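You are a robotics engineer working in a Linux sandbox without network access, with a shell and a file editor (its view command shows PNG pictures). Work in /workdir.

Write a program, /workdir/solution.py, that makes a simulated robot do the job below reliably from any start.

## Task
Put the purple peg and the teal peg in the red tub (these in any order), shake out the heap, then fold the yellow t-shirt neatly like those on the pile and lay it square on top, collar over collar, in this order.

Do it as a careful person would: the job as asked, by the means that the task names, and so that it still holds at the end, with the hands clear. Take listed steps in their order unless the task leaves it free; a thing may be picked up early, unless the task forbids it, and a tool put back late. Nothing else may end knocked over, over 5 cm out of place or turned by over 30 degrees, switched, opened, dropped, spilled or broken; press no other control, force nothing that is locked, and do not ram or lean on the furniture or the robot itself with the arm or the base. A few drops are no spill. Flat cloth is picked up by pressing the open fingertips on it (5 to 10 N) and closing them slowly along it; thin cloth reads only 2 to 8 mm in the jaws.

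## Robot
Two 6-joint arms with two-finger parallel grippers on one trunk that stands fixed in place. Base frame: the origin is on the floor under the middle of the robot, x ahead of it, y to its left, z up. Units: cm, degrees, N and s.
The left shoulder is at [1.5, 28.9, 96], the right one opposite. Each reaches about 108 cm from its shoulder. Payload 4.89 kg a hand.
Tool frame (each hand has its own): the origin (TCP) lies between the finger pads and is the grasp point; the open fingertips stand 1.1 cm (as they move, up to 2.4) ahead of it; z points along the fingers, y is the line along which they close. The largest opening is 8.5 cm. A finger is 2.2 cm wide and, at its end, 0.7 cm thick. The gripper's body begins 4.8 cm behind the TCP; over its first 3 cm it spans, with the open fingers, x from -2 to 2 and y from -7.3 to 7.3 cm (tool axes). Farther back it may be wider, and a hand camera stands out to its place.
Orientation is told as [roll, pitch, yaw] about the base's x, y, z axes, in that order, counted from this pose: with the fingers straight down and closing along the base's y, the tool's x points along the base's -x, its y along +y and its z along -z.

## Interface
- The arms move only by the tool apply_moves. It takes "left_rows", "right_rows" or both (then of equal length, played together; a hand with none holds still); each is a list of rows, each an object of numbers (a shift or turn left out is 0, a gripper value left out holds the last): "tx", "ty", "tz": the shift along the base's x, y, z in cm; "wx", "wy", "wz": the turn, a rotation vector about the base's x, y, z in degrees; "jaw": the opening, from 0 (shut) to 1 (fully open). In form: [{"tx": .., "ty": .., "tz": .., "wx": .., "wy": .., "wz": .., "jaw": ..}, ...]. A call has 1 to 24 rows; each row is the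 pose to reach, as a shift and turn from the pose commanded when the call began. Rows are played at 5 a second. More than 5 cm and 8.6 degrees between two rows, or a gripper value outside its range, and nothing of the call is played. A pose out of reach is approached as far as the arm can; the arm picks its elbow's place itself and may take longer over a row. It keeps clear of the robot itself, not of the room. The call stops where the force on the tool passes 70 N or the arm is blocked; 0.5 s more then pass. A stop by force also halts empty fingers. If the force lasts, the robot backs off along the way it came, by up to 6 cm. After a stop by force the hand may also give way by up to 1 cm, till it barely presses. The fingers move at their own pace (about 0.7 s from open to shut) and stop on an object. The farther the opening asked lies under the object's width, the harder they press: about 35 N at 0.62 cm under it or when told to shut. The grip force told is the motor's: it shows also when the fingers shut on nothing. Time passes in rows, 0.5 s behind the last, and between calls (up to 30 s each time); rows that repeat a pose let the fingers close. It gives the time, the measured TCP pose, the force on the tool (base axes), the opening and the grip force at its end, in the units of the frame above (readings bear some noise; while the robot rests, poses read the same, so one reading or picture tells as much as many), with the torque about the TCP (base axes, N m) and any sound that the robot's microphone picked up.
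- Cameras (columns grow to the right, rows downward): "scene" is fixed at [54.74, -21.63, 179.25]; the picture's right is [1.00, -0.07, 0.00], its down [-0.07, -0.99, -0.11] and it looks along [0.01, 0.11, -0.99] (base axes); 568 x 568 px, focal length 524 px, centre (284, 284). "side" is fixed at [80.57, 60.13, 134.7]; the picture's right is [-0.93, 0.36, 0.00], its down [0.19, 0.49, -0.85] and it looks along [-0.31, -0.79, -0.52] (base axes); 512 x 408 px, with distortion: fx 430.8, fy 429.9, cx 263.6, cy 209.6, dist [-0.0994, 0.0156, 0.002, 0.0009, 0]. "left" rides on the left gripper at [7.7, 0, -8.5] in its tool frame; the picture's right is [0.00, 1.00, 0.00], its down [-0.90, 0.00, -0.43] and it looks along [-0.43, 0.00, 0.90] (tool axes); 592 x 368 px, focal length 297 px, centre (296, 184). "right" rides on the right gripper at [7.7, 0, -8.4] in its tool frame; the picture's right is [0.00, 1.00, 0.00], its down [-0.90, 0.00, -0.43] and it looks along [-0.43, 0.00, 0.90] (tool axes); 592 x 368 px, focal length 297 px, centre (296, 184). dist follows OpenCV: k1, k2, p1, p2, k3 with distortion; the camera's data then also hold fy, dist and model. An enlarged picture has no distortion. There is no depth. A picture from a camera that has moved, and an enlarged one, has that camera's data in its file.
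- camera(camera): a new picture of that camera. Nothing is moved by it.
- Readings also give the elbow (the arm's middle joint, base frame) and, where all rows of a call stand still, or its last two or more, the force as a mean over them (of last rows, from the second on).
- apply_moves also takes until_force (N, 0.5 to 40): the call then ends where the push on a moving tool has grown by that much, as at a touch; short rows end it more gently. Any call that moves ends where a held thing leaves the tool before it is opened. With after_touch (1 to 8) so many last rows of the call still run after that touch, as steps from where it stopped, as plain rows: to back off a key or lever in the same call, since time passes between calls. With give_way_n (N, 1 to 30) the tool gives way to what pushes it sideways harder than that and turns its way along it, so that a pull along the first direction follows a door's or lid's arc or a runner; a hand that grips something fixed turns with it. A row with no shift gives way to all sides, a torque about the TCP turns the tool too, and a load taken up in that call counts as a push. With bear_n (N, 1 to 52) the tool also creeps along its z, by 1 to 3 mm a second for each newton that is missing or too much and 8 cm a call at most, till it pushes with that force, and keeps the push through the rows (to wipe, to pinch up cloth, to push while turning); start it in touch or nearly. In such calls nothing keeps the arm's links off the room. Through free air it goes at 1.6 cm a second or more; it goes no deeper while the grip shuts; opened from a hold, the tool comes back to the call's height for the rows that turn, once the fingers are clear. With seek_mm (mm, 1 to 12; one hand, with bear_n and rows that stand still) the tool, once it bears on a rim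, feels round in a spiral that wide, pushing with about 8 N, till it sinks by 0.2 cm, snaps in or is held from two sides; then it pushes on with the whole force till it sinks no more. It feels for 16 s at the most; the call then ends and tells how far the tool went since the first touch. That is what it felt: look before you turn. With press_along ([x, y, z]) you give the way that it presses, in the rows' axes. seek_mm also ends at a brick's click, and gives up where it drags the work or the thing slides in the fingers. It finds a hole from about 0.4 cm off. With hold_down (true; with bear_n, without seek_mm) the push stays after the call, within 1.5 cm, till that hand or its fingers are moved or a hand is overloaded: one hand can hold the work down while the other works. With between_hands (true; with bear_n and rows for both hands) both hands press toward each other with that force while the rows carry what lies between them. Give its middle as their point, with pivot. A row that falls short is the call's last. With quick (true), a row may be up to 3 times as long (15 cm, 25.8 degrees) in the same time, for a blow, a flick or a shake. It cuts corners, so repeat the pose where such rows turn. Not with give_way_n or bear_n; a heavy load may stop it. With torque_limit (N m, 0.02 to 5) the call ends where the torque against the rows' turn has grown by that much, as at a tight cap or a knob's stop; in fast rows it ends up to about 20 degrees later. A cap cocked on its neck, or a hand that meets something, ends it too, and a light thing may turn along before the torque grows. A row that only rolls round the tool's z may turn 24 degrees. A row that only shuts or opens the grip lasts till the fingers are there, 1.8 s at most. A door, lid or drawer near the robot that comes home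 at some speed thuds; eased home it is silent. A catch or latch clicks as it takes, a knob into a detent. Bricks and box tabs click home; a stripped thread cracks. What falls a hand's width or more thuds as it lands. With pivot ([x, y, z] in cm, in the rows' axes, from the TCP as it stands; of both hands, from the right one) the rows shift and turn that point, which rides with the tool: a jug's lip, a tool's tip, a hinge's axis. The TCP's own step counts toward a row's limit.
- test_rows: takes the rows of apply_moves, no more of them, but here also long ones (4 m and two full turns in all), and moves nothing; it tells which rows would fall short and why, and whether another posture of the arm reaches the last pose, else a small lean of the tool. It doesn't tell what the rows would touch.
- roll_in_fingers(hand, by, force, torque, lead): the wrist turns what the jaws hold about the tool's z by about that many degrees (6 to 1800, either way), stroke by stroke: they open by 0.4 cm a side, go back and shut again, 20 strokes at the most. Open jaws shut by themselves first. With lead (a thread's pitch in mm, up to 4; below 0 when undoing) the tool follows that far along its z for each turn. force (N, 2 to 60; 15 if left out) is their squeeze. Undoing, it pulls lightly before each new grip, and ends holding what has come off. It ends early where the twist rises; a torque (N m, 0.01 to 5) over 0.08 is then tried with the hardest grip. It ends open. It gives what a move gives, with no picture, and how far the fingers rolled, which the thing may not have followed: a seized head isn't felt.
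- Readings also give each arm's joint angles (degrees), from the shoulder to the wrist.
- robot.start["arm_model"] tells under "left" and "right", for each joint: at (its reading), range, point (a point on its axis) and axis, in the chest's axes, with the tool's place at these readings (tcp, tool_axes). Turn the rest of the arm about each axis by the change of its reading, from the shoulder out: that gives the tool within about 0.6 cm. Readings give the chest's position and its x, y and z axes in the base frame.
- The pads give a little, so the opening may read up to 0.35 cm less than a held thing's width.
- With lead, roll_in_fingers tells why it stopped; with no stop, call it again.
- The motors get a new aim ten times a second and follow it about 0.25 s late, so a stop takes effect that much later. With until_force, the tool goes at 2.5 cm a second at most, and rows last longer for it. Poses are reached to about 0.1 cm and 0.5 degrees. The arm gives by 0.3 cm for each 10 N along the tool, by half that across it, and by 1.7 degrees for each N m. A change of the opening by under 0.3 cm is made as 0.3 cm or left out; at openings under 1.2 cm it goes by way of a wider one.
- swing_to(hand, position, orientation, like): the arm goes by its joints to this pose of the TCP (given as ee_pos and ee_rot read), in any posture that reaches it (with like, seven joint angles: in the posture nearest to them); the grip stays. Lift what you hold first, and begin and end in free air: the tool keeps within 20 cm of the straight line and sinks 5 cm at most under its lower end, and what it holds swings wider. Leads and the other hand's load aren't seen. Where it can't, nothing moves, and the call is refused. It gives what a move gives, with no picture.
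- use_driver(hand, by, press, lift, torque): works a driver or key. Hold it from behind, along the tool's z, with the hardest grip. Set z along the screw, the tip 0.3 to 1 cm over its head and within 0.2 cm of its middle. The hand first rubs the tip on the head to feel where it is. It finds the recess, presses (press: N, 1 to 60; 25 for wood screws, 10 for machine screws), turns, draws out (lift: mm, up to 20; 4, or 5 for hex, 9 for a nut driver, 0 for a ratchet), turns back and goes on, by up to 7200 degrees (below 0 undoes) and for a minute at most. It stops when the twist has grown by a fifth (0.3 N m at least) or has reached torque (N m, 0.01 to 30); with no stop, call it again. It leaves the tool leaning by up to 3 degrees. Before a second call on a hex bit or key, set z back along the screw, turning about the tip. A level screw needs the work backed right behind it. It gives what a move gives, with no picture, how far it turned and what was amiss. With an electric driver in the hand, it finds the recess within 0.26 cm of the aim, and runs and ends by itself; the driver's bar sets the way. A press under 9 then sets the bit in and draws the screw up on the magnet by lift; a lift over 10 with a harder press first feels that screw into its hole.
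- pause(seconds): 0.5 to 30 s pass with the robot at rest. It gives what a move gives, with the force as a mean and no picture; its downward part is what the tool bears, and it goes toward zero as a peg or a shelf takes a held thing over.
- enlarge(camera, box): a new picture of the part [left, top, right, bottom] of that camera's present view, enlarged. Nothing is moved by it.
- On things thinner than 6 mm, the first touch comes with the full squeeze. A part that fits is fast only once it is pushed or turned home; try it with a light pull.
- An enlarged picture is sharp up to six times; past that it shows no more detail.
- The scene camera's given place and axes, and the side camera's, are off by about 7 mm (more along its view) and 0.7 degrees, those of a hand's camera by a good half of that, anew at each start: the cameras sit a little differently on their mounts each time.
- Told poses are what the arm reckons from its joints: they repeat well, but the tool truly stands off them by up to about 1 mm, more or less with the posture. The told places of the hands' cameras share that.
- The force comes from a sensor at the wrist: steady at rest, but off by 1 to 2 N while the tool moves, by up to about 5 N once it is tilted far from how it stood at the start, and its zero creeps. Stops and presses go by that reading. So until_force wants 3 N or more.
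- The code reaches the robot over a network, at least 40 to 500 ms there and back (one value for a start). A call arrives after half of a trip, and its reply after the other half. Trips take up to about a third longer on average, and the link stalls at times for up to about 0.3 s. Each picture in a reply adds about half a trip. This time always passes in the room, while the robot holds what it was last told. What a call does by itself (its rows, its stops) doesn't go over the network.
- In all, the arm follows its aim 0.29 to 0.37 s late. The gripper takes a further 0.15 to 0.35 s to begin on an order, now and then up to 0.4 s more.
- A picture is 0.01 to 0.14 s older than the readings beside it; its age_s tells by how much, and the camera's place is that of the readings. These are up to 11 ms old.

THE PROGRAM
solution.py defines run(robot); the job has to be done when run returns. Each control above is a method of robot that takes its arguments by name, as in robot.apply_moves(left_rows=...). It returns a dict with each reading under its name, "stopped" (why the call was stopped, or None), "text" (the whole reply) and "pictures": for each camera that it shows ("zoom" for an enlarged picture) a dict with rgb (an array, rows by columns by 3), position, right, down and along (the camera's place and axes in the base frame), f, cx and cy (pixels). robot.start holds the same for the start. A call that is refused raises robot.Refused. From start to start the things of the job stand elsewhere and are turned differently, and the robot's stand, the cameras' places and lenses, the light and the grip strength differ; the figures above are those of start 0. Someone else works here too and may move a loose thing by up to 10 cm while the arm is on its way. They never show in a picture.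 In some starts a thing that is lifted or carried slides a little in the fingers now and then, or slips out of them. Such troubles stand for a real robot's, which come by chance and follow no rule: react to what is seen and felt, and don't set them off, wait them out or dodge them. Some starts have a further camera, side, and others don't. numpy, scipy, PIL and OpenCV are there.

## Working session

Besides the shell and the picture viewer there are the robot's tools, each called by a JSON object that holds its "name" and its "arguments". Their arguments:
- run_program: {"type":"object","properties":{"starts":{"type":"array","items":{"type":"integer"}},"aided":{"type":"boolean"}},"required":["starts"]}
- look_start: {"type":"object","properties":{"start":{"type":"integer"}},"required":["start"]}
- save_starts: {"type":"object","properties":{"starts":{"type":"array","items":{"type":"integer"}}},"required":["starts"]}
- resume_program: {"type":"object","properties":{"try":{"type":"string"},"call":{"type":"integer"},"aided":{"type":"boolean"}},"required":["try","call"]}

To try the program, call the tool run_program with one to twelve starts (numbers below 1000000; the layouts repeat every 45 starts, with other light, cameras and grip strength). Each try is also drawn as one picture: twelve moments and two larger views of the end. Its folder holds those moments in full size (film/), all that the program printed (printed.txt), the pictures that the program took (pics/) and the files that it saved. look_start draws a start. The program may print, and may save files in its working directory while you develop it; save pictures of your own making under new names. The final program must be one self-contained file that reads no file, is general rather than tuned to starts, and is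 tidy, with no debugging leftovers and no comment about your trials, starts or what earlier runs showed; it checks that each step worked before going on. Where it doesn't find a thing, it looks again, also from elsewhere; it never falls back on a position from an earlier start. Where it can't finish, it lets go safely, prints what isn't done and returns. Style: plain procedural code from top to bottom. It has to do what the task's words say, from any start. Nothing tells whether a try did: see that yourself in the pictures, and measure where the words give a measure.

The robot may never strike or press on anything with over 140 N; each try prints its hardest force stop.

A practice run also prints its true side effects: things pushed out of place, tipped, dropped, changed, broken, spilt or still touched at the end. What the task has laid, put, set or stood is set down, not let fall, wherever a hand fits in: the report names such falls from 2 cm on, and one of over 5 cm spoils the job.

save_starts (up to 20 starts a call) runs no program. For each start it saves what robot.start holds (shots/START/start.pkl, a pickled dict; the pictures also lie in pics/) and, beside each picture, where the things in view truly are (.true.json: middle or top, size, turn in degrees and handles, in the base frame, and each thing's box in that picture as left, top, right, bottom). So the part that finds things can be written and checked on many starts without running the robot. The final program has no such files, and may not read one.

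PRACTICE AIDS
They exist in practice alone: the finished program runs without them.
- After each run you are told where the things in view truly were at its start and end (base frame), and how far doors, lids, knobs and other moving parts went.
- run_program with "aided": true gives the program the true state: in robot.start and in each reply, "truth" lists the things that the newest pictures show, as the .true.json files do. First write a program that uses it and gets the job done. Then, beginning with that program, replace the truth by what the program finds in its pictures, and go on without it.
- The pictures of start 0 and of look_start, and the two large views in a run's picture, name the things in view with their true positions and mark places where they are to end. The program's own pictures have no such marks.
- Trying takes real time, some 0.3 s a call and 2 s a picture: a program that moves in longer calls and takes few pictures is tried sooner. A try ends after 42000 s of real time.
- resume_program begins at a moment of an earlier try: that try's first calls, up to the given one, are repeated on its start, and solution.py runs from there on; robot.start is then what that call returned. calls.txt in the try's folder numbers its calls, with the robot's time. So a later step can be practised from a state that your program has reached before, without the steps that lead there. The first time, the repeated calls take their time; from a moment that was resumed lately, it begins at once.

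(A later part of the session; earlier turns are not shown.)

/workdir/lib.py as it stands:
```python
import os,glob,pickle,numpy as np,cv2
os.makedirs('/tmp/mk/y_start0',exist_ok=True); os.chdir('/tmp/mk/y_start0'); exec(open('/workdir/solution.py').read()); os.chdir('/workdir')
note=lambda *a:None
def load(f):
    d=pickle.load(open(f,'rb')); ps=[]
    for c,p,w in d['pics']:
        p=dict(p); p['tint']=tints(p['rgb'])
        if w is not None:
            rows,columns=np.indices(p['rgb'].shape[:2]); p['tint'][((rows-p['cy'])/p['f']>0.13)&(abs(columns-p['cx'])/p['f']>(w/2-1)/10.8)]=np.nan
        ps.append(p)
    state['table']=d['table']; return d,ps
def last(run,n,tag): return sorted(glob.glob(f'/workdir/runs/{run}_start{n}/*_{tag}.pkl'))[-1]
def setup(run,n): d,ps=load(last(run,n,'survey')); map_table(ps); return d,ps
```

{"name": "run_program", "arguments": {"starts": [408,416,431,434,409,406,407,412,417,420,424,426], "aided": true}}

```text
start 408: the program ran to its end; ended at 296 s after 142 calls; force stops 0; side effects: none; picture: runs/019_start408/film.png
truly, at the start (base frame, cm): purple peg middle [72.6, -30.4, 74.8], turned -32.0 degrees; red tub top [52.5, 0.8, 74.4], turned 107.0 degrees; teal peg middle [88.3, -33.4, 74.8], turned 13.0 degrees; yellow t-shirt middle [84.4, -7.6, 77.2], its own corners (two of the hem, then the upper outer ends) [[79.2, -13.5, 74.1], [83.6, -7.8, 74.1], [94.8, -11.1, 74.1], [75.1, -6.1, 74.1]], the middle of its top edge [91.9, -3.3, 74.5], 20% lying open; red tub middle [52.5, 0.8, 75.5], turned -73.0 degrees; small washing basket middle [73.9, 23.7, 78.2], turned -135.0 degrees
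truly, at the end (base frame, cm): purple peg middle [54.5, -0.4, 75.2], turned -76.0 degrees; red tub top [52.2, 1.2, 74.4], turned 107.0 degrees; teal peg middle [50.3, 2.4, 75.2], turned -73.0 degrees; yellow t-shirt middle [106.8, -49.9, 79.7], its own corners (two of the hem, then the upper outer ends) [[112.6, -42.5, 78.7], [110.6, -48.8, 79.0], [114.5, -47.5, 78.5], [106.6, -45.4, 80.0]], the middle of its top edge [115.8, -40.7, 78.1], 27% lying open; folded blue t-shirt middle [108.4, -49.8, 77.1], turned -54.0 degrees; folded green t-shirt middle [109.3, -49.3, 75.0], turned -56.0 degrees

start 416: the program ran to its end; ended at 403 s after 178 calls; force stops 0; side effects: none; picture: runs/019_start416/film.png
truly, at the start (base frame, cm): purple peg middle [77.9, -20.0, 74.8], turned -48.0 degrees; red tub top [51.4, 14.1, 74.4], turned 129.0 degrees; teal peg middle [89.1, -23.2, 74.8], turned 39.0 degrees; yellow t-shirt middle [85.3, 4.8, 77.2], its own corners (two of the hem, then the upper outer ends) [[90.5, 10.7, 74.1], [86.1, 5.0, 74.1], [74.9, 8.2, 74.1], [94.6, 3.2, 74.1]], the middle of its top edge [77.8, 0.4, 74.5], 21% lying open; small washing basket middle [79.6, 37.5, 78.2], turned -146.0 degrees; red tub middle [51.4, 14.1, 75.5], turned -51.0 degrees
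truly, at the end (base frame, cm): purple peg middle [53.5, 13.8, 75.2], turned -56.0 degrees; red tub top [51.2, 14.0, 74.4], turned 129.0 degrees; teal peg middle [48.5, 14.8, 75.2], turned -51.0 degrees; yellow t-shirt middle [107.9, -31.1, 79.5], its own corners (two of the hem, then the upper outer ends) [[111.2, -20.8, 78.4], [114.9, -29.2, 78.6], [114.8, -28.5, 80.4], [116.0, -26.1, 78.4]], the middle of its top edge [111.0, -19.3, 78.0], 27% lying open; folded blue t-shirt middle [109.9, -31.9, 77.1], turned -54.0 degrees; folded green t-shirt middle [110.8, -31.4, 75.0], turned -57.0 degrees
Not done: lay it square on the pile (an edge of the shirt lies 4.8 cm off the pile's).

start 431: the program ran to its end; ended at 293 s after 134 calls; force stops 0; side effects: none; picture: runs/019_start431/film.png
truly, at the start (base frame, cm): purple peg middle [75.2, -18.1, 74.8], turned -166.0 degrees; red tub top [52.6, 15.3, 74.4], turned 143.0 degrees; teal peg middle [89.4, -25.8, 74.8], turned -20.0 degrees; yellow t-shirt middle [84.4, 6.5, 77.2], its own corners (two of the hem, then the upper outer ends) [[79.2, 0.6, 74.1], [83.6, 6.3, 74.1], [94.8, 3.1, 74.1], [75.1, 8.1, 74.1]], the middle of its top edge [91.9, 10.9, 74.5], 20% lying open; red tub middle [52.6, 15.3, 75.5], turned -37.0 degrees; folded blue t-shirt middle [104.4, -37.4, 77.1], turned -46.0 degrees
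truly, at the end (base frame, cm): purple peg middle [54.7, 15.5, 75.2], turned 138.0 degrees; red tub top [52.3, 15.1, 74.4], turned 143.0 degrees; teal peg middle [49.8, 15.0, 75.2], turned -38.0 degrees; yellow t-shirt middle [104.0, -37.3, 79.5], its own corners (two of the hem, then the upper outer ends) [[106.2, -27.7, 78.7], [109.7, -32.9, 78.9], [110.1, -37.1, 79.6], [103.9, -31.1, 79.1]], the middle of its top edge [112.2, -29.2, 78.2], 27% lying open; folded blue t-shirt middle [104.4, -37.4, 77.1], turned -46.0 degrees; folded green t-shirt middle [105.0, -36.6, 75.0], turned -49.0 degrees; red tub middle [52.3, 15.1, 75.5], turned -37.0 degrees

start 434: the program ran to its end; ended at 279 s after 132 calls; force stops 0; side effects: none; picture: runs/019_start434/film.png
truly, at the start (base frame, cm): purple peg middle [74.4, -32.9, 74.8], turned -101.0 degrees; red tub top [56.0, -7.0, 74.4], turned 114.0 degrees; teal peg middle [86.7, -34.9, 74.8], turned -43.0 degrees; yellow t-shirt middle [84.4, -7.6, 77.2], its own corners (two of the hem, then the upper outer ends) [[79.2, -13.5, 74.1], [83.6, -7.8, 74.1], [94.8, -11.1, 74.1], [75.1, -6.1, 74.1]], the middle of its top edge [91.9, -3.3, 74.5], 20% lying open; small washing basket middle [75.5, 20.5, 78.2], turned -118.0 degrees; red tub middle [56.0, -7.0, 75.5], turned -66.0 degrees
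truly, at the end (base frame, cm): purple peg middle [58.1, -7.9, 75.2], turned 109.0 degrees; red tub top [55.8, -7.1, 74.4], turned 114.0 degrees; teal peg middle [53.6, -6.2, 75.2], turned -65.0 degrees; yellow t-shirt middle [111.5, -48.8, 79.5], its own corners (two of the hem, then the upper outer ends) [[113.0, -39.1, 78.8], [118.4, -44.9, 78.8], [113.1, -46.5, 79.4], [108.6, -42.1, 79.2]], the middle of its top edge [115.5, -38.6, 76.9], 27% lying open; folded blue t-shirt middle [110.6, -49.9, 77.1], turned -23.0 degrees; folded green t-shirt middle [110.6, -48.8, 75.0], turned -26.0 degrees

start 409: the program ran to its end; ended at 335 s after 134 calls; force stops 0; side effects: none; picture: runs/019_start409/film.png
truly, at the start (base frame, cm): purple peg middle [64.0, -32.4, 74.8], turned -104.0 degrees; red tub top [43.8, -0.8, 74.4], turned 138.0 degrees; teal peg middle [77.9, -44.2, 74.8], turned 47.0 degrees; yellow t-shirt middle [74.7, -12.9, 77.2], its own corners (two of the hem, then the upper outer ends) [[79.9, -7.0, 74.1], [75.5, -12.7, 74.1], [64.3, -9.4, 74.1], [84.0, -14.5, 74.1]], the middle of its top edge [67.2, -17.2, 74.5], 21% lying open; small washing basket middle [65.1, 21.1, 78.2], turned -134.0 degrees; red tub middle [43.8, -0.8, 75.5], turned -42.0 degrees
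truly, at the end (base frame, cm): purple peg middle [45.9, -1.0, 75.2], turned 132.0 degrees; red tub top [43.5, -1.1, 74.4], turned 138.0 degrees; teal peg middle [40.9, -1.2, 75.2], turned -43.0 degrees; yellow t-shirt middle [100.1, -55.4, 79.8], its own corners (two of the hem, then the upper outer ends) [[108.2, -49.6, 78.3], [109.3, -56.1, 78.4], [103.1, -48.8, 80.3], [107.7, -58.5, 79.8]], the middle of its top edge [109.2, -48.6, 78.3], 25% lying open; folded blue t-shirt middle [99.0, -55.6, 77.1], turned -57.0 degrees; folded green t-shirt middle [99.7, -55.0, 75.0], turned -60.0 degrees; small washing basket middle [65.1, 21.1, 78.2], turned -134.0 degrees

start 406: the program ran to its end; ended at 304 s after 138 calls; force stops 0; side effects: none; picture: runs/019_start406/film.png
truly, at the start (base frame, cm): purple peg middle [66.5, -20.6, 74.8], turned 116.0 degrees; red tub top [46.7, 1.6, 74.4], turned 137.0 degrees; teal peg middle [81.9, -29.9, 74.8], turned -75.0 degrees; yellow t-shirt middle [78.2, -2.3, 77.2], its own corners (two of the hem, then the upper outer ends) [[83.5, 3.6, 74.1], [79.0, -2.1, 74.1], [67.8, 1.2, 74.1], [87.5, -3.8, 74.1]], the middle of its top edge [70.7, -6.6, 74.5], 21% lying open; red tub middle [46.7, 1.6, 75.5], turned -43.0 degrees; small washing basket middle [70.2, 28.9, 78.2], turned -121.0 degrees
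truly, at the end (base frame, cm): purple peg middle [49.5, 2.0, 75.2], turned 132.0 degrees; red tub top [46.9, 1.7, 74.4], turned 138.0 degrees; teal peg middle [44.5, 2.1, 75.2], turned -42.0 degrees; yellow t-shirt middle [99.4, -44.6, 79.7], its own corners (two of the hem, then the upper outer ends) [[103.6, -35.4, 78.6], [107.4, -42.7, 79.4], [100.3, -36.7, 79.7], [106.1, -44.4, 79.8]], the middle of its top edge [108.3, -36.6, 78.1], 27% lying open; folded blue t-shirt middle [100.0, -44.5, 77.1], turned -46.0 degrees; folded green t-shirt middle [100.6, -43.6, 75.0], turned -48.0 degrees; small washing basket middle [70.2, 28.9, 78.2], turned -121.0 degrees

start 407: the program ran to its end; ended at 307 s after 160 calls; force stops 0; side effects: none; picture: runs/019_start407/film.png
truly, at the start (base frame, cm): purple peg middle [66.6, -20.3, 74.8], turned -48.0 degrees; red tub top [50.4, 10.1, 74.4], turned 167.0 degrees; teal peg middle [83.8, -27.2, 74.8], turned -8.0 degrees; yellow t-shirt middle [81.8, 1.2, 77.2], its own corners (two of the hem, then the upper outer ends) [[87.0, 7.2, 74.1], [82.5, 1.4, 74.1], [71.3, 4.7, 74.1], [91.1, -0.3, 74.1]], the middle of its top edge [74.2, -3.1, 74.5], 21% lying open; red tub middle [50.4, 10.1, 75.5], turned -13.0 degrees; small washing basket middle [74.2, 32.7, 78.2], turned -119.0 degrees
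truly, at the end (base frame, cm): purple peg middle [52.3, 11.4, 75.2], turned -17.0 degrees; red tub top [50.2, 10.1, 74.4], turned 167.0 degrees; teal peg middle [48.1, 9.1, 75.2], turned -13.0 degrees; yellow t-shirt middle [105.9, -40.5, 79.8], its own corners (two of the hem, then the upper outer ends) [[108.5, -30.2, 79.7], [112.1, -36.0, 78.5], [107.2, -34.7, 80.7], [110.7, -40.8, 80.1]], the middle of its top edge [111.5, -29.8, 78.3], 26% lying open; folded blue t-shirt middle [106.0, -41.0, 77.1], turned -34.0 degrees; folded green t-shirt middle [105.9, -39.3, 75.0], turned -36.0 degrees; small washing basket middle [74.2, 32.7, 78.2], turned -119.0 degrees

start 412: the program ran to its end; ended at 641 s after 242 calls; force stops 0; side effects: peg tub was pushed out of place; picture: runs/019_start412/film.png
truly, at the start (base frame, cm): purple peg middle [64.5, -25.1, 74.8], turned -31.0 degrees; red tub top [43.5, -5.2, 74.4], turned 140.0 degrees; teal peg middle [76.5, -29.4, 74.8], turned -81.0 degrees; yellow t-shirt middle [73.8, -4.1, 77.2], its own corners (two of the hem, then the upper outer ends) [[68.6, -10.0, 74.1], [73.0, -4.3, 74.1], [84.2, -7.5, 74.1], [64.5, -2.5, 74.1]], the middle of its top edge [81.3, 0.3, 74.5], 20% lying open; red tub middle [43.5, -5.2, 75.5], turned -40.0 degrees; small washing basket middle [65.8, 26.3, 78.2], turned -150.0 degrees
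truly, at the end (base frame, cm): purple peg middle [44.8, -12.4, 75.2], turned -6.0 degrees; red tub top [44.6, -15.8, 74.4], turned 175.0 degrees; teal peg middle [41.6, -17.0, 75.2], turned -26.0 degrees; yellow t-shirt middle [66.3, -10.6, 75.3], its own corners (two of the hem, then the upper outer ends) [[86.5, -12.0, 75.4], [72.5, 2.2, 74.5], [41.2, -12.9, 76.6], [78.8, -3.0, 75.2]], the middle of its top edge [54.4, -8.8, 75.1], 44% lying open; red tub middle [44.6, -15.8, 75.5], turned -5.0 degrees; folded blue t-shirt middle [95.4, -41.7, 77.1], turned -46.0 degrees; folded green t-shirt middle [96.0, -40.9, 75.0], turned -48.0 degrees; teal gift box right side middle [55.2, -3.9, 54.1], turned to 0.0 degrees (shut 90.0, open 0.0); teal gift box right front ear middle [47.6, 3.7, 54.1], turned to -0.0 degrees (shut 90.0, open 0.0); teal gift box right back ear middle [62.8, -11.5, 54.1], turned to 0.0 degrees (shut 90.0, open 0.0)
truly, parts that move: teal gift box right back ear turns from 90 (shut) to 0 (open) degrees: 0 at the start, 0 to 0 on the way, 0 at the end; teal gift box right side turns from 90 (shut) to 0 (open) degrees: 0 at the start, 0 to 0 on the way, 0 at the end; teal gift box right front ear turns from 90 (shut) to 0 (open) degrees: -0 at the start, -0 to -0 on the way, -0 at the end
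Not done: shake out the heap, fold the t-shirt, lay it square on the pile (the shirt would not lie flat).

start 417: the program ran to its end; ended at 615 s after 257 calls; force stops 0; side effects: none; picture: runs/019_start417/film.png
truly, at the start (base frame, cm): purple peg middle [70.6, -26.5, 74.8], turned -110.0 degrees; red tub top [48.4, 0.8, 74.4], turned 135.0 degrees; teal peg middle [85.1, -29.5, 74.8], turned 102.0 degrees; yellow t-shirt middle [81.8, -5.8, 77.2], its own corners (two of the hem, then the upper outer ends) [[87.0, 0.1, 74.1], [82.5, -5.6, 74.1], [71.3, -2.4, 74.1], [91.1, -7.4, 74.1]], the middle of its top edge [74.2, -10.2, 74.5], 21% lying open; red tub middle [48.4, 0.8, 75.5], turned -45.0 degrees; small washing basket middle [74.1, 24.9, 78.2], turned -134.0 degrees
truly, at the end (base frame, cm): purple peg middle [50.9, 0.8, 75.2], turned 130.0 degrees; red tub top [48.3, 0.8, 74.4], turned 135.0 degrees; teal peg middle [45.8, 1.1, 75.2], turned 134.0 degrees; yellow t-shirt middle [78.5, -7.8, 74.5], its own corners (two of the hem, then the upper outer ends) [[89.4, -31.7, 75.7], [62.1, -26.6, 74.6], [62.4, 4.1, 75.3], [102.9, -2.2, 74.3]], the middle of its top edge [81.3, 11.4, 74.5], 91% lying open
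Not done: shake out the heap, fold the t-shirt, lay it square on the pile (the shirt would not lie flat).

start 420: the program ran to its end; ended at 421 s after 171 calls; force stops 0; side effects: none; picture: runs/019_start420/film.png
truly, at the start (base frame, cm): purple peg middle [67.6, -33.5, 74.8], turned -176.0 degrees; red tub top [45.9, -9.1, 74.4], turned 143.0 degrees; teal peg middle [75.7, -46.5, 74.8], turned -35.0 degrees; yellow t-shirt middle [74.7, -12.9, 77.2], its own corners (two of the hem, then the upper outer ends) [[79.9, -7.0, 74.1], [75.5, -12.7, 74.1], [64.3, -9.4, 74.1], [84.0, -14.5, 74.1]], the middle of its top edge [67.2, -17.2, 74.5], 21% lying open; red tub middle [45.9, -9.1, 75.5], turned -37.0 degrees; small washing basket middle [63.4, 20.3, 78.2], turned -136.0 degrees
truly, at the end (base frame, cm): purple peg middle [48.1, -8.0, 75.2], turned 139.0 degrees; red tub top [45.7, -8.6, 74.4], turned 144.0 degrees; teal peg middle [43.3, -8.6, 75.2], turned -37.0 degrees; yellow t-shirt middle [99.9, -54.6, 79.5], its own corners (two of the hem, then the upper outer ends) [[105.5, -48.7, 78.4], [108.8, -53.1, 78.9], [102.4, -47.5, 80.1], [107.6, -56.0, 79.4]], the middle of its top edge [110.7, -49.7, 77.7], 27% lying open; folded blue t-shirt middle [99.2, -54.1, 77.1], turned -56.0 degrees; folded green t-shirt middle [100.1, -53.6, 75.0], turned -58.0 degrees; small washing basket middle [63.4, 20.3, 78.2], turned -136.0 degrees

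start 424: the program ran to its end; ended at 298 s after 133 calls; force stops 0; side effects: none; picture: runs/019_start424/film.png
truly, at the start (base frame, cm): purple peg middle [64.4, -28.0, 74.8], turned 173.0 degrees; red tub top [43.2, -3.8, 74.4], turned 128.0 degrees; teal peg middle [79.3, -36.1, 74.8], turned 69.0 degrees; yellow t-shirt middle [74.7, -5.8, 77.2], its own corners (two of the hem, then the upper outer ends) [[79.9, 0.1, 74.1], [75.5, -5.6, 74.1], [64.3, -2.4, 74.1], [84.0, -7.4, 74.1]], the middle of its top edge [67.2, -10.2, 74.5], 21% lying open; small washing basket middle [66.7, 26.2, 78.2], turned -124.0 degrees; red tub middle [43.2, -3.8, 75.5], turned -52.0 degrees
truly, at the end (base frame, cm): purple peg middle [45.8, -3.9, 75.2], turned 124.0 degrees; red tub top [43.3, -3.8, 74.4], turned 128.0 degrees; teal peg middle [40.8, -3.1, 75.2], turned -51.0 degrees; yellow t-shirt middle [96.5, -46.4, 79.9], its own corners (two of the hem, then the upper outer ends) [[102.3, -38.3, 79.1], [104.3, -45.2, 78.8], [100.5, -41.3, 79.8], [100.5, -49.0, 80.3]], the middle of its top edge [104.8, -37.1, 77.7], 26% lying open; folded blue t-shirt middle [96.4, -47.1, 77.1], turned -47.0 degrees; folded green t-shirt middle [97.1, -46.3, 75.0], turned -49.0 degrees; small washing basket middle [66.7, 26.2, 78.2], turned -124.0 degrees

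start 426: the program ran to its end; ended at 393 s after 172 calls; force stops 0; side effects: none; picture: runs/019_start426/film.png
truly, at the start (base frame, cm): purple peg middle [67.3, -24.8, 74.8], turned 68.0 degrees; red tub top [43.7, 3.7, 74.4], turned 145.0 degrees; teal peg middle [79.6, -27.3, 74.8], turned 92.0 degrees; yellow t-shirt middle [78.2, -2.3, 77.2], its own corners (two of the hem, then the upper outer ends) [[83.5, 3.6, 74.1], [79.0, -2.1, 74.1], [67.8, 1.2, 74.1], [87.5, -3.8, 74.1]], the middle of its top edge [70.7, -6.6, 74.5], 21% lying open; small washing basket middle [72.5, 30.5, 78.2], turned -141.0 degrees; red tub middle [43.7, 3.7, 75.5], turned -35.0 degrees
truly, at the end (base frame, cm): purple peg middle [46.2, 4.0, 75.2], turned -39.0 degrees; red tub top [43.7, 3.6, 74.4], turned 145.0 degrees; teal peg middle [41.2, 3.6, 75.2], turned 145.0 degrees; yellow t-shirt middle [100.6, -39.2, 79.5], its own corners (two of the hem, then the upper outer ends) [[103.4, -28.8, 78.6], [109.3, -33.3, 79.4], [99.8, -33.2, 79.5], [106.6, -36.6, 79.4]], the middle of its top edge [107.0, -31.0, 78.7], 27% lying open; folded blue t-shirt middle [101.4, -40.3, 77.1], turned -33.0 degrees; folded green t-shirt middle [101.1, -36.4, 75.0], turned -27.0 degrees; small washing basket middle [72.5, 30.5, 78.2], turned -141.0 degrees
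```

```bash
cd /workdir; for n in 412 417; do echo == $n; grep -v '^  \.' runs/019_start$n/log.txt | sed -n '/^pile felt/,$p' | grep -v -e '^TRUTH' -e '^site' -e '^swing' | cut -c1-200; done; python3 view.py 6 3.6 36 heap,lay1,lay2 019 417
```

```text
== 412
pile felt {origin:[ 87.3 -49.5] axis:<45.9> width:17.06 length:20.37 middle:[ 94.9 -41.7] sides:[8.692 8.694] area:346.1 height:4.1}
ends {left:[64.  -3.2] right:[83.3 -6.8]}
MISHAP forced
ends {left:[57.1 -1.1] right:[ 90.1 -24.7]}
area 647.3 588.4
print 0 0 0 0
hem [[58.   0.3] [74.9 -7.2]] True
MISHAP stopped in row 12 (left hand): the held thing left the tool; the commanded pose is now the measured one
ends {left:[74.7  2.2] right:[ 65.7 -11.4]}
area 417.8 0
print 0 0 0 0
hem [[59.7 -8. ] [ 74.8 -12.5]] True
frame {origin:[ 59.2 -11.5] axis:<-3.6> width:34.78 length:19.56 middle:[ 69.  -12.2] sides:[20.42 18.71] area:612.9}
widths [35.9 35.6 35.5 35.1 23.8 19.1 14. ]
ends {left:[57.9  6.7] right:[ 66.8 -28.2]}
area 822.9 588.4
print 0 0 0 0
hem [[55.7  1.2] [77.  -3.8]] True
MISHAP stopped in row 15 (left hand): the held thing left the tool; the commanded pose is now the measured one
ends {left:[66.6  2.7] right:[ 70.8 -13.6]}
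area 565.8 588.4
MISHAP the shirt is still wrapped up
ends {left:[ 50.9 -23.1] right:[ 85.8 -23.2]}
area 635.8 0
print 7.938 0 0.75 18.81
hem [[60.3 -1.9] [80.5 -9.9]] True
MISHAP stopped in row 15 (right hand): the held thing left the tool; the commanded pose is now the measured one
ends {left:[60.4  1.5] right:[72.5 10.7]}
area 659.3 588.4
print 0 0 0 0
hem [[47.4 -8.8] [72.4  5.9]] True
  TIGHT pinch<pinch_edge overlap 0 strain [1.6 0] [49.  -8.5 74.  30.4  0.   0.   4.2] [71.4  4.6 74.  30.4  0.   0.   4.2]
MISSED the fingers caught no cloth
area 657.2 588.4
print 0 0 0 0
hem [[47.3 -8.2] [72.8  5.2]] True
  TIGHT pinch<pinch_edge overlap 0 strain [1.6 0] [48.9 -8.  74.  27.8  0.   0.   4.2] [71.7  4.  74.  27.8  0.   0.   4.2]
MISSED the fingers caught no cloth
area 669.1 588.4
print 0 0 0 0
hem [[45.1 -7.3] [72.8  4.7]] True
  TIGHT pinch<pinch_edge overlap 0 strain [1.6 0] [46.7 -7.3 74.  23.5  0.   0.   4.2] [71.7  3.6 74.  23.5  0.   0.   4.2]
MISHAP the fingers caught no cloth
ends {left:[44.4 -9.7] right:[ 85.4 -13.8]}
  TIGHT pinch<pinch_heap overlap 0 strain [1.6 0] [44.4 -9.7 74.2 -6.   0.  -0.   5.5] [ 85.4 -13.8  74.2  -6.    0.   -0.    5.5]
MISSED the fingers caught no cloth
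ends {left:[ 44.1 -10.3] right:[ 85.3 -13.6]}
  TIGHT pinch<pinch_heap overlap 0 strain [1.6 0] [ 44.1 -10.3  74.2  -6.    0.   -0.    5.5] [ 85.3 -13.6  74.2  -6.    0.   -0.    5.5]
MISSED the fingers caught no cloth
ends {left:[ 43.1 -11.5] right:[ 85.1 -13.3]}
  TIGHT pinch<pinch_heap overlap 0 strain [1.6 0] [ 43.1 -11.5  74.2  -3.    0.   -0.    5.5] [ 85.1 -13.3  74.2  -3.    0.   -0.    5.5]
MISHAP the fingers caught no cloth
TROUBLE the shirt would not lie flat Traceback (most recent call last):
  File "solution.py", line 1402, in run
    shirt, frame = shake_out()
                   ~~~~~~~~~^^
  File "solution.py", line 1091, in shake_out
    raise GiveUp("the shirt would not lie flat")
<run_path>.GiveUp: the shirt would not lie flat

== 417
pile felt {origin:[101.  -51.5] axis:<75.6> width:17.41 length:21.17 middle:[103.9 -40.6] sides:[8.966 8.856] area:359.1 height:3.962}
ends {left:[72.3 -3.2] right:[90.9 -6.8]}
MISHAP forced
ends {left:[ 56.4 -22.1] right:[88.3  2. ]}
area 887.9 610.4
print 0 0 0 0
hem [[56.7 -3.3] [86.   3.1]] True
frame {origin:[60.2 -7.9] axis:<1.5> width:33.99 length:39.06 middle:[79.8 -7.4] sides:[18.45 24.33] area:1194}
widths [32.2 32.7 32.5 31.5 33.  35.3 37.5]
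sleeves {left:[81.5  9.6] right:[ 87.7 -30.6]}
area 829.8 0
print 0 0 0 0
hem [[59.  -6.1] [85.3  0.5]] True
frame {origin:[60.1 -8.8] axis:<12.8> width:30.53 length:40.67 middle:[80.  -4.3] sides:[16.44 27.3] area:1195}
widths [24.  29.  26.6 29.2 31.  33.4 35.9]
sleeves {left:[78.7 11.7] right:[ 91.4 -29.1]}
area 712.6 610.4
print 0 0 0 2.688
hem [[60.6 -5.6] [82.6  1. ]] True
MISHAP the cloth slipped out of the fingers
ends {left:[71.2  2.2] right:[ 73.1 -13.4]}
area 710.1 610.4
print 8.875 0 0 19.31
hem [[71.9  3.6] [87.  -2.7]] True
MISHAP stopped in row 14 (left hand): the held thing left the tool; the commanded pose is now the measured one
ends {left:[65.8  2.7] right:[ 74.  -11.7]}
area 371.6 0
print 0 0 0 0
hem [[ 61.1 -10.8] [ 85.8 -15.3]] True
frame {origin:[65.2 -9.4] axis:<8.8> width:29.93 length:23.28 middle:[76.7 -7.6] sides:[20.7 18.21] area:595}
widths [34.7 32.4 29.6 26.8 24.  21.9 19.3]
ends {left:[77.5  3.8] right:[ 63.7 -25.7]}
area 941.2 610.4
print 0 0 0 11.38
hem [[57.2 -0.8] [90.5  0.3]] True
frame {origin:[61.4 -9.8] axis:<4.3> width:39.32 length:40.03 middle:[81.4 -8.3] sides:[20.83 22.75] area:1325}
widths [37.1 38.2 38.2 38.2 38.9 40.9 42.2]
sleeves {left:[82.6 11.5] right:[ 86.7 -29.7]}
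area 881.8 610.4
print 0 0 0 0
hem [[57.2 -1.4] [91.2 -1.4]] True
frame {origin:[ 61.3 -10.1] axis:<1.1> width:40.13 length:40.75 middle:[81.7 -9.7] sides:[21.34 21.91] area:1361}
widths [37.8 38.5 38.8 39.3 40.5 42.3 42.3]
TROUBLE the shirt would not lie flat Traceback (most recent call last):
  File "solution.py", line 1402, in run
    shirt, frame = shake_out()
                   ~~~~~~~~~^^
  File "solution.py", line 1091, in shake_out
    raise GiveUp("the shirt would not lie flat")
<run_path>.GiveUp: the shirt would not lie flat
```

View /workdir/pics/m.png

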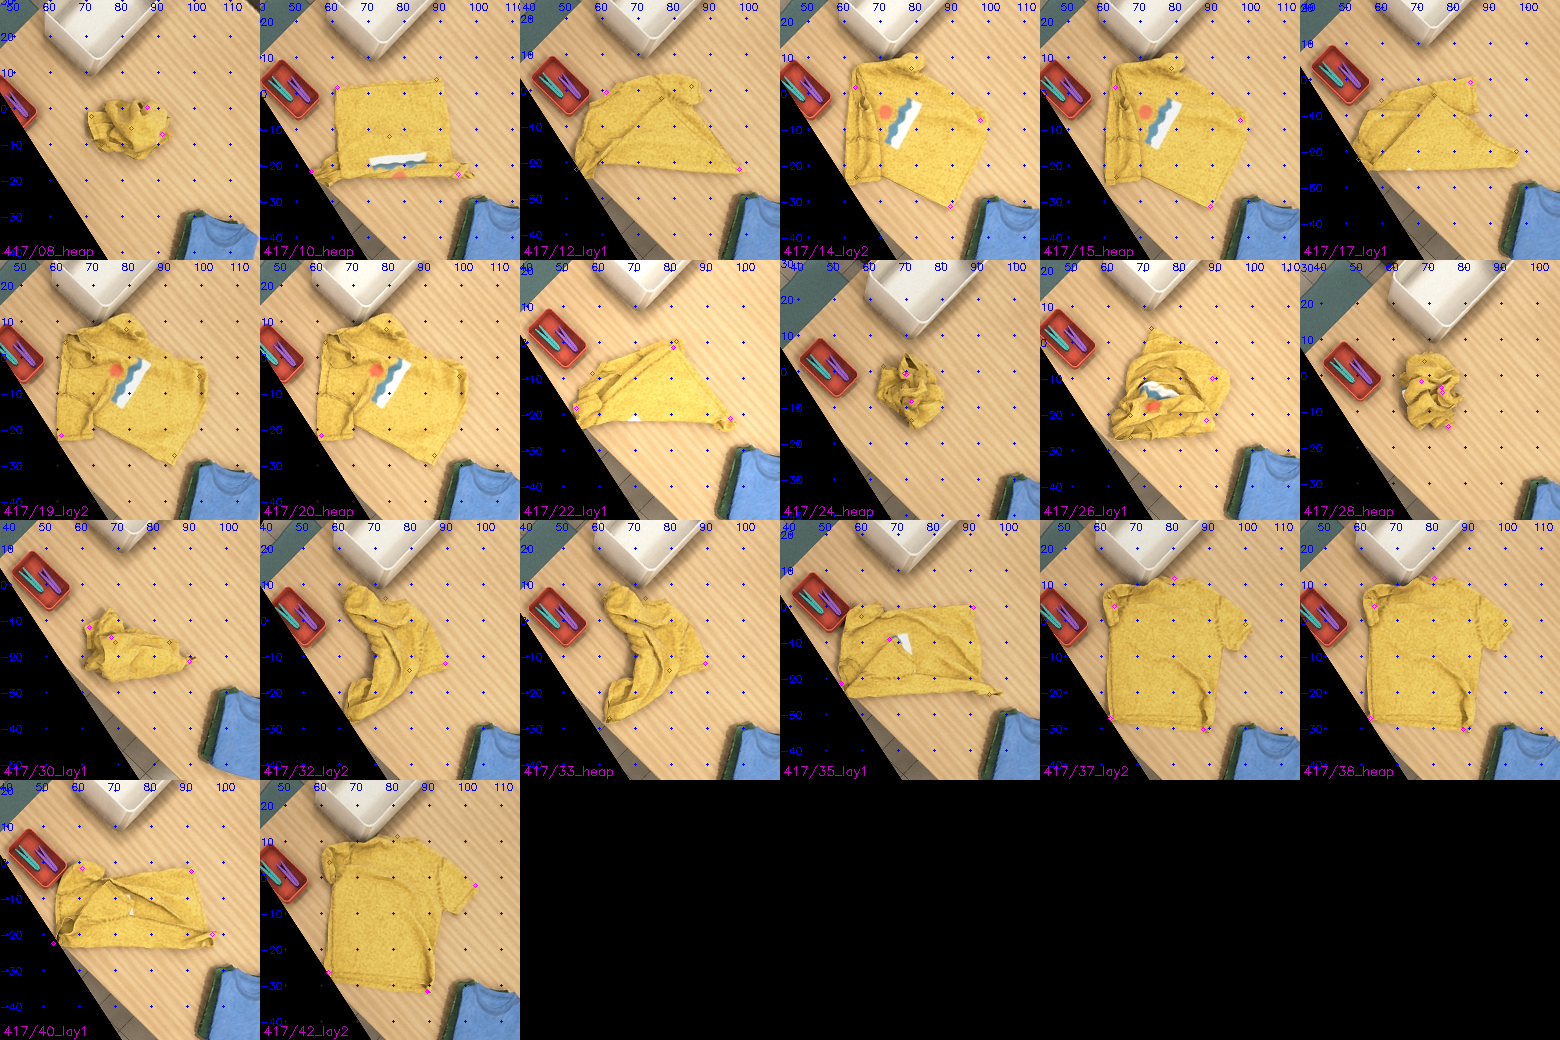

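```bash
cd /workdir; for n in 416 420 426 407; do echo == $n; grep -v '^  \.' runs/019_start$n/log.txt | sed -n '/^pile felt/,$p' | grep -v -e '^TRUTH' -e '^site' -e '^swing' -e '^collar' -e '^flip' -e '^side' -e '^print' | cut -c1-200; done; python3 score.py 019
```

```text
== 416
pile felt {origin:[100.9 -38.4] axis:<36.6> width:17.17 length:20.85 middle:[109.8 -31.8] sides:[8.821 8.726] area:349.4 height:4.182}
ends {left:[76.4  7.3] right:[94.3  3.6]}
area 899.7 594
hem [[60.7  5.2] [89.4  5.6]] True
frame {origin:[62.6  1.3] axis:<-0.7> width:30.95 length:43.09 middle:[84.2  1. ] sides:[18.93 23.13] area:1400}
widths [31.3 31.3 31.  31.  30.8 30.8 31. ]
excess 0.6 1.2
excess -0.2366 -0.5543
strip {origin:[62.4  3. ] axis:<1.8> width:14.5 length:42.71 middle:[83.7  3.7] sides:[9.424 8.33] area:648.8}
nearer 5.213
bundle {origin:[79.5  3.5] axis:<2.6> width:16.93 length:21.79 middle:[90.4  4. ] sides:[9.007 8.901] area:362.6}
pile {origin:[100.8 -38.4] axis:<36.3> width:17.2 length:20.94 middle:[109.8 -31.8] sides:[8.853 8.745] area:349.6 height:4.182}
bundle {origin:[89.3 -2. ] axis:<135.0> width:16.68 length:24.4 middle:[80.6  6.6] sides:[9.04 9.343] area:388.7}
inset 2.3
path miss 16.74 slant 76.11 37.92 reach 108.8
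drag [-9.9 -5.5] [103.8 -43.1] held [92.2  3.6 74.8 45.  22.6 22.6  0. ] stop [114.  -28.8] -43.94 -81.86 17.57
  TIGHT drag<draw_onto_pile overlap 0 strain [0 0.6038] [ 52.   36.  112.1   0.    0.    0.    8.5] [104.9   3.4  79.1  51.8  55.5  25.    0. ]
  TIGHT drag<draw_onto_pile overlap 0 strain [0 0.6887] [ 52.   36.  112.1   0.    0.    0.    8.5] [105.7   1.5  79.1  46.9  52.2  24.9   0. ]
DRAG [114.  -28.8  88.8   1.1  55.8  12.3   0. ] error -10.17 miss 16.8 swerve -1.5
END [105.4 -43.1  79.9 -36.8  20.    0.    0. ]
laid {origin:[100.1 -38.8] axis:<45.5> width:18.44 length:22.95 middle:[108.1 -30.7] sides:[10.22 10.25] area:383} beyond [ 0.8 -1.8  0.4  3.7] short [0.7 0.7 0.7 0.7]
path miss 0.148 slant 59.35 45.1 reach 93.73
off [-7.5  4.8] [80.6  7.7] [ 99.3 -33.2  78.9 -44.5  11.4 -11.2   0. ] [ 99.3 -33.2  92.  -25.4  90.9 -15.   91.   -7.1  89.7  -0.6  86.5   4.9  80.6   7.7] -70.34
bundle {origin:[77.1  4.1] axis:<-26.5> width:19.69 length:22.47 middle:[87.1 -0.9] sides:[11.77 10.81] area:408.7}
pile {origin:[100.8 -38.5] axis:<36.3> width:17.18 length:20.93 middle:[109.8 -31.8] sides:[8.887 8.734] area:350 height:4.182}
bundle {origin:[78.2 -6.5] axis:<83.0> width:19.85 length:22.35 middle:[79.5  4.6] sides:[11 11.32] area:421.7}
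inset 2.3
path miss 12.87 slant 78.63 36.05 reach 108.8
drag [-8.5 -6.7] [105.7 -43.3] held [85.6 -5.1 74.8 -7.  31.8 -3.9  0. ] stop [113.9 -28.1] 0.5364 -33.86 17.26
  TIGHT drag<draw_onto_pile overlap 0 strain [0 0.5978] [ 52.   36.  112.1   0.    0.    0.    8.5] [105.4   2.2  79.1  41.4  54.1  24.6   0. ]
  TIGHT drag<draw_onto_pile overlap 0 strain [0 0.6265] [ 52.   36.  112.1   0.    0.    0.    8.5] [106.1   0.5  79.1  37.1  55.5  24.2   0. ]
DRAG [113.9 -28.1  88.8  -6.5  52.2  15.1   0. ] error -4.211 miss 12.89 swerve -1.5
END [107.3 -43.2  79.9 -40.9  25.   -1.4   0. ]
laid {origin:[100.1 -38.2] axis:<48.7> width:19.53 length:21.11 middle:[107.1 -30.3] sides:[10.93 11.13] area:364.2} beyond [ 0.7 -2.  -1.7  4.8] short [0.7 0.7 0.7 0.7]
TROUBLE an edge of the shirt lies 4.8 cm off the pile's Traceback (most recent call last):
  File "solution.py", line 1406, in run
    stack_shirt(axis)
    ~~~~~~~~~~~^^^^^^
  File "solution.py", line 1385, in stack_shirt
    raise GiveUp("an edge of the shirt lies %.1f cm off the pile's" % misfit)
<run_path>.GiveUp: an edge of the shirt lies 4.8 cm off the pile's

== 420
pile felt {origin:[ 90.2 -60.4] axis:<34.9> width:17.31 length:20.84 middle:[ 99.3 -54. ] sides:[8.818 8.798] area:350 height:4.059}
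ends {left:[ 64.8 -10.5] right:[ 82.8 -14.4]}
area 944.2 595
hem [[57.4 -0.3] [86.6  2.1]] True
frame {origin:[ 55.6 -16.1] axis:<1.8> width:31.76 length:42.7 middle:[ 77.  -15.4] sides:[24.33 23.74] area:1467}
widths [31.8 31.8 31.8 31.5 31.8 31.8 31.8]
excess -0.3 -0.3543
excess -0.3 0.2791
strip {origin:[ 55.2 -16.2] axis:<3.4> width:14.55 length:42.62 middle:[ 76.5 -15. ] sides:[8.679 8.51] area:662.5}
MISSED the fingers came down on something
strip {origin:[ 55.2 -16.2] axis:<3.2> width:14.59 length:42.71 middle:[ 76.5 -15. ] sides:[8.794 8.386] area:663.8}
nearer 2.918
bundle {origin:[ 74.2 -15.6] axis:<4.3> width:16.8 length:22.27 middle:[ 85.3 -14.7] sides:[8.72 8.638] area:365}
pile {origin:[ 90.1 -60.3] axis:<34.8> width:17.31 length:20.84 middle:[ 99.3 -54. ] sides:[8.842 8.846] area:350.3 height:4.059}
bundle {origin:[ 77.1 -16.6] axis:<124.1> width:17.69 length:24.03 middle:[70.4 -6.7] sides:[9.279 9.265] area:415.4}
inset 2.3
path miss 1.522 slant 41.37 20.32 reach 106.9
drag [-8.6 -6.1] [ 94.4 -64.9] held [ 81.  -10.5  74.7  34.1  26.5  17.9   0. ] stop [106.5 -52. ] -60.32 -87.78 17.72
DRAG [106.5 -52.   88.6 -26.3  29.7   3.7   0. ] error -12.93 miss 1.522 swerve 1.834
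END [ 95.1 -64.9  79.7 -53.7  19.1  -5.8   0. ]
laid {origin:[ 90.9 -60.6] axis:<32.1> width:17.47 length:22.14 middle:[100.3 -54.7] sides:[9.562 9.385] area:370.3} beyond [ 0.   1.1  0.7 -1.5] short [0.7 0.7 0.7 0.7]
== 426
pile felt {origin:[ 96.6 -47.5] axis:<66.3> width:17.25 length:20.73 middle:[101.  -37.4] sides:[8.83 8.769] area:348.8 height:3.888}
ends {left:[68.6 -0.3] right:[87.1 -3.8]}
area 954.4 592.9
hem [[59.3  2.1] [87.   4.3]] True
frame {origin:[54.5 -3.8] axis:<-0.5> width:31.26 length:43.97 middle:[76.5 -4. ] sides:[24.8 22.95] area:1470}
widths [31.3 31.3 31.  31.3 31.3 31.3 31.5]
excess -0.3 -0.2918
excess -0.1134 0.5078
strip {origin:[54.3 -4.3] axis:<1.7> width:15.4 length:43.14 middle:[75.9 -3.7] sides:[8.866 8.429] area:692.9}
nearer -1.97
bundle {origin:[76.6 -3.8] axis:<2.1> width:16.91 length:20.51 middle:[86.9 -3.4] sides:[8.707 8.597] area:342.6}
pile {origin:[ 96.6 -47.5] axis:<66.3> width:17.29 length:20.73 middle:[101.1 -37.4] sides:[8.94 8.8] area:352.1 height:3.888}
bundle {origin:[83.9 -5.6] axis:<120.9> width:17.68 length:22.38 middle:[78.1  4. ] sides:[8.98 9.02] area:385.1}
inset 2.3
path miss 0.4701 slant 19.9 8.585 reach 98.31
drag [-7.9 -6.4] [103.2 -48.7] held [88.4  0.4 74.7 30.9 27.5 16.4  0. ] stop [103.8 -32.4] -38.23 -54.05 16.39
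DRAG [103.8 -32.4  88.4  -7.4  22.4   9.8   0. ] error 0.225 miss 0.4701 swerve -1.136
END [103.2 -48.7  79.5 -23.2  19.4   4.7   0. ]
laid {origin:[ 96.9 -47.1] axis:<67.9> width:17.55 length:20.81 middle:[100.8 -37.5] sides:[9.693 9.437] area:353.4} beyond [ 0.  -0.4 -1.   0.4] short [3.4 0.7 0.7 0.7]
path miss 0.2553 slant 66.68 26.55 reach 87.1
off [-6.6  5.8] [73.9  4.6] [ 93.1 -41.9  78.5 -22.1  14.8  -6.    0. ] [ 93.1 -41.9  84.5 -33.5  83.6 -21.8  83.4 -13.8  81.5  -6.7  78.5  -0.1  73.9   4.6] -92.67
bundle {origin:[70.3 -0.2] axis:<-26.9> width:17.89 length:20.99 middle:[79.6 -5. ] sides:[9.559 9.783] area:373.6}
pile {origin:[ 95.5 -49.6] axis:<58.6> width:17.31 length:21.04 middle:[101.3 -40. ] sides:[8.896 8.811] area:353.7 height:3.888}
bundle {origin:[79.6 -8. ] axis:<76.9> width:19.2 length:21.08 middle:[82.   2.3] sides:[10.46 10.6] area:401.4}
inset 2.3
path miss 0.4944 slant 22.14 15.86 reach 99.21
drag [-7.1 -6.8] [102.7 -51. ] held [ 87.5  -6.8  74.7 -13.1  31.2  -7.3   0. ] stop [104.8 -33.6] 2.015 -17.81 17.53
DRAG [104.8 -33.6  88.4 -11.1  23.    8.7   0. ] error -6.316 miss 0.4944 swerve 0.5318
END [102.7 -51.   79.5 -30.9  19.9   2.1   0. ]
laid {origin:[ 95.5 -48.3] axis:<60.1> width:18.91 length:21.4 middle:[100.8 -39. ] sides:[10.53 10.81] area:395.1} beyond [-1.1  0.   0.2  2. ] short [0.7 0.7 0.7 0.7]
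== 407
pile felt {origin:[100.5 -50.2] axis:<57.3> width:17.4 length:21.18 middle:[106.6 -40.7] sides:[9.012 8.857] area:358.9 height:4.007}
ends {left:[72.6  3.5] right:[90.8 -0.1]}
area 773.9 610.2
hem [[58.6 -0.3] [85.   1.9]] True
frame {origin:[62.8 -2.5] axis:<-0.4> width:29.93 length:41.69 middle:[83.6 -2.6] sides:[20.5 20.54] area:1283}
widths [29.8 29.8 30.  30.  30.3 30.  29.8]
excess 0.1492 0.6266
excess 0.1408 0.9346
strip {origin:[62.5 -2.3] axis:<2.5> width:15.74 length:41.71 middle:[83.3 -1.4] sides:[8.239 9.334] area:677.6}
nearer 1.882
bundle {origin:[83.1 -1.4] axis:<1.1> width:17.48 length:20.58 middle:[93.4 -1.2] sides:[8.867 8.912] area:353.2}
pile {origin:[100.5 -50.3] axis:<57.5> width:17.38 length:21.24 middle:[106.6 -40.7] sides:[9.009 8.847] area:358.9 height:4.007}
bundle {origin:[83.8 -8.2] axis:<125.0> width:18.71 length:22.3 middle:[77.4  1. ] sides:[10.46 9.774] area:403.4}
inset 2.3
path miss 1.021 slant 27.53 20.45 reach 105.9
drag [-7.9 -6.7] [107.2 -52.4] held [88.1 -1.8 74.7 35.  26.2 18.4  0. ] stop [111.2 -35.2] -42.79 -66.51 17.64
DRAG [111.2 -35.2  88.5  -7.8  37.5  14.7   0. ] error -3.279 miss 1.021 swerve -0.4492
END [107.4 -52.3  79.6 -31.5  29.9   1.9   0. ]
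laid {origin:[101.9 -49.8] axis:<61.1> width:18.07 length:22.94 middle:[107.5 -39.8] sides:[9.486 9.42] area:383.9} beyond [-0.9 -0.1  1.1  0.1] short [1.6 0.7 0.7 0.7]
019 406  19.7x24.0 f+0.3 c+0.8 l+0.5 r+0.3 fill0.83 own 19.5x23.7 a+0 fill 0.83 out 1.2 neck [11.5 -0.1] (-0.1, 4.0) seen pile off [0.5 0.1] 1.2
019 407  19.6x23.3 f-1.7 c+2.1 l+0.0 r+0.7 fill0.83 own 18.9x23.6 a+5 fill 0.83 out 1.5 neck [12.3  1.4] (0.1, 4.9) seen pile off [ 0.5 -0.4] 0.5
019 408  19.5x23.1 f+0.5 c-0.4 l+2.0 r-1.5 fill0.79 own 17.5x23.7 a+9 fill 0.83 out 1.5 neck [11.3  3. ] (-0.1, 4.0) seen pile off [0.2 0.1] 1.2
019 409  19.0x24.5 f-1.3 c+2.9 l-1.1 r+1.2 fill0.79 own 19.0x22.8 a-7 fill 0.83 out 1.8 neck [12.4  0.3] (0.1, 3.9) seen pile off [ 0.4 -0.6] 0.7
412 -
019 416  21.6x24.4 f+0.7 c+0.7 l+4.1 r-1.4 fill0.74 own 19.6x25.5 a+22 fill 0.76 out 1.6 neck [10.7  7.6] (-0.4, 3.7) seen pile off [-0.   0.1] 0.3
019 416  22.4x22.6 f+0.9 c-1.2 l+5.4 r-1.9 fill0.73 own 22.2x22.3 a-0 fill 0.73 out 1.9 neck [8.3 9.5] (-0.2, 4.7) seen pile off [-0.1  0.1] 0.3
417 -
019 420  19.2x23.6 f-0.2 c+0.9 l-1.1 r+1.5 fill0.82 own 18.9x22.0 a-7 fill 0.88 out 1.6 neck [12.  -2.8] (-0.5, 3.6) seen pile off [0.1 0. ] 0.8
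019 424  19.0x23.5 f-1.0 c+1.7 l-0.3 r+0.4 fill0.85 own 18.8x23.1 a-5 fill 0.86 out 1.3 neck [13.   1.6] (-0.5, 4.7) seen pile off [ 0.3 -0.3] 1.0
019 426  20.5x22.5 f-2.6 c+2.2 l+3.3 r-1.7 fill0.77 own 19.3x21.8 a+10 fill 0.83 out 2.1 neck [12.4  1.5] (-1.1, 3.9) seen pile off [2.3 1.9] 9.3
019 426  21.7x22.9 f-1.2 c+1.1 l+2.8 r+0.0 fill0.80 own 21.4x22.3 a+5 fill 0.82 out 1.7 neck [10.8  0.4] (0.5, 3.8) seen pile off [0.2 0.2] 1.6
019 431  19.7x22.7 f+0.2 c-0.5 l+1.5 r-0.7 fill0.82 own 19.1x22.5 a+1 fill 0.83 out 1.4 neck [11.3  0.5] (0.0, 4.0) seen pile off [-0.3  0.1] 0.8
019 434  19.5x24.2 f-0.5 c+1.8 l-0.6 r+1.2 fill0.80 own 19.7x22.7 a-6 fill 0.83 out 1.8 neck [12.3 -0.1] (-1.3, 3.4) seen pile off [-0.  0.] 0.8
```

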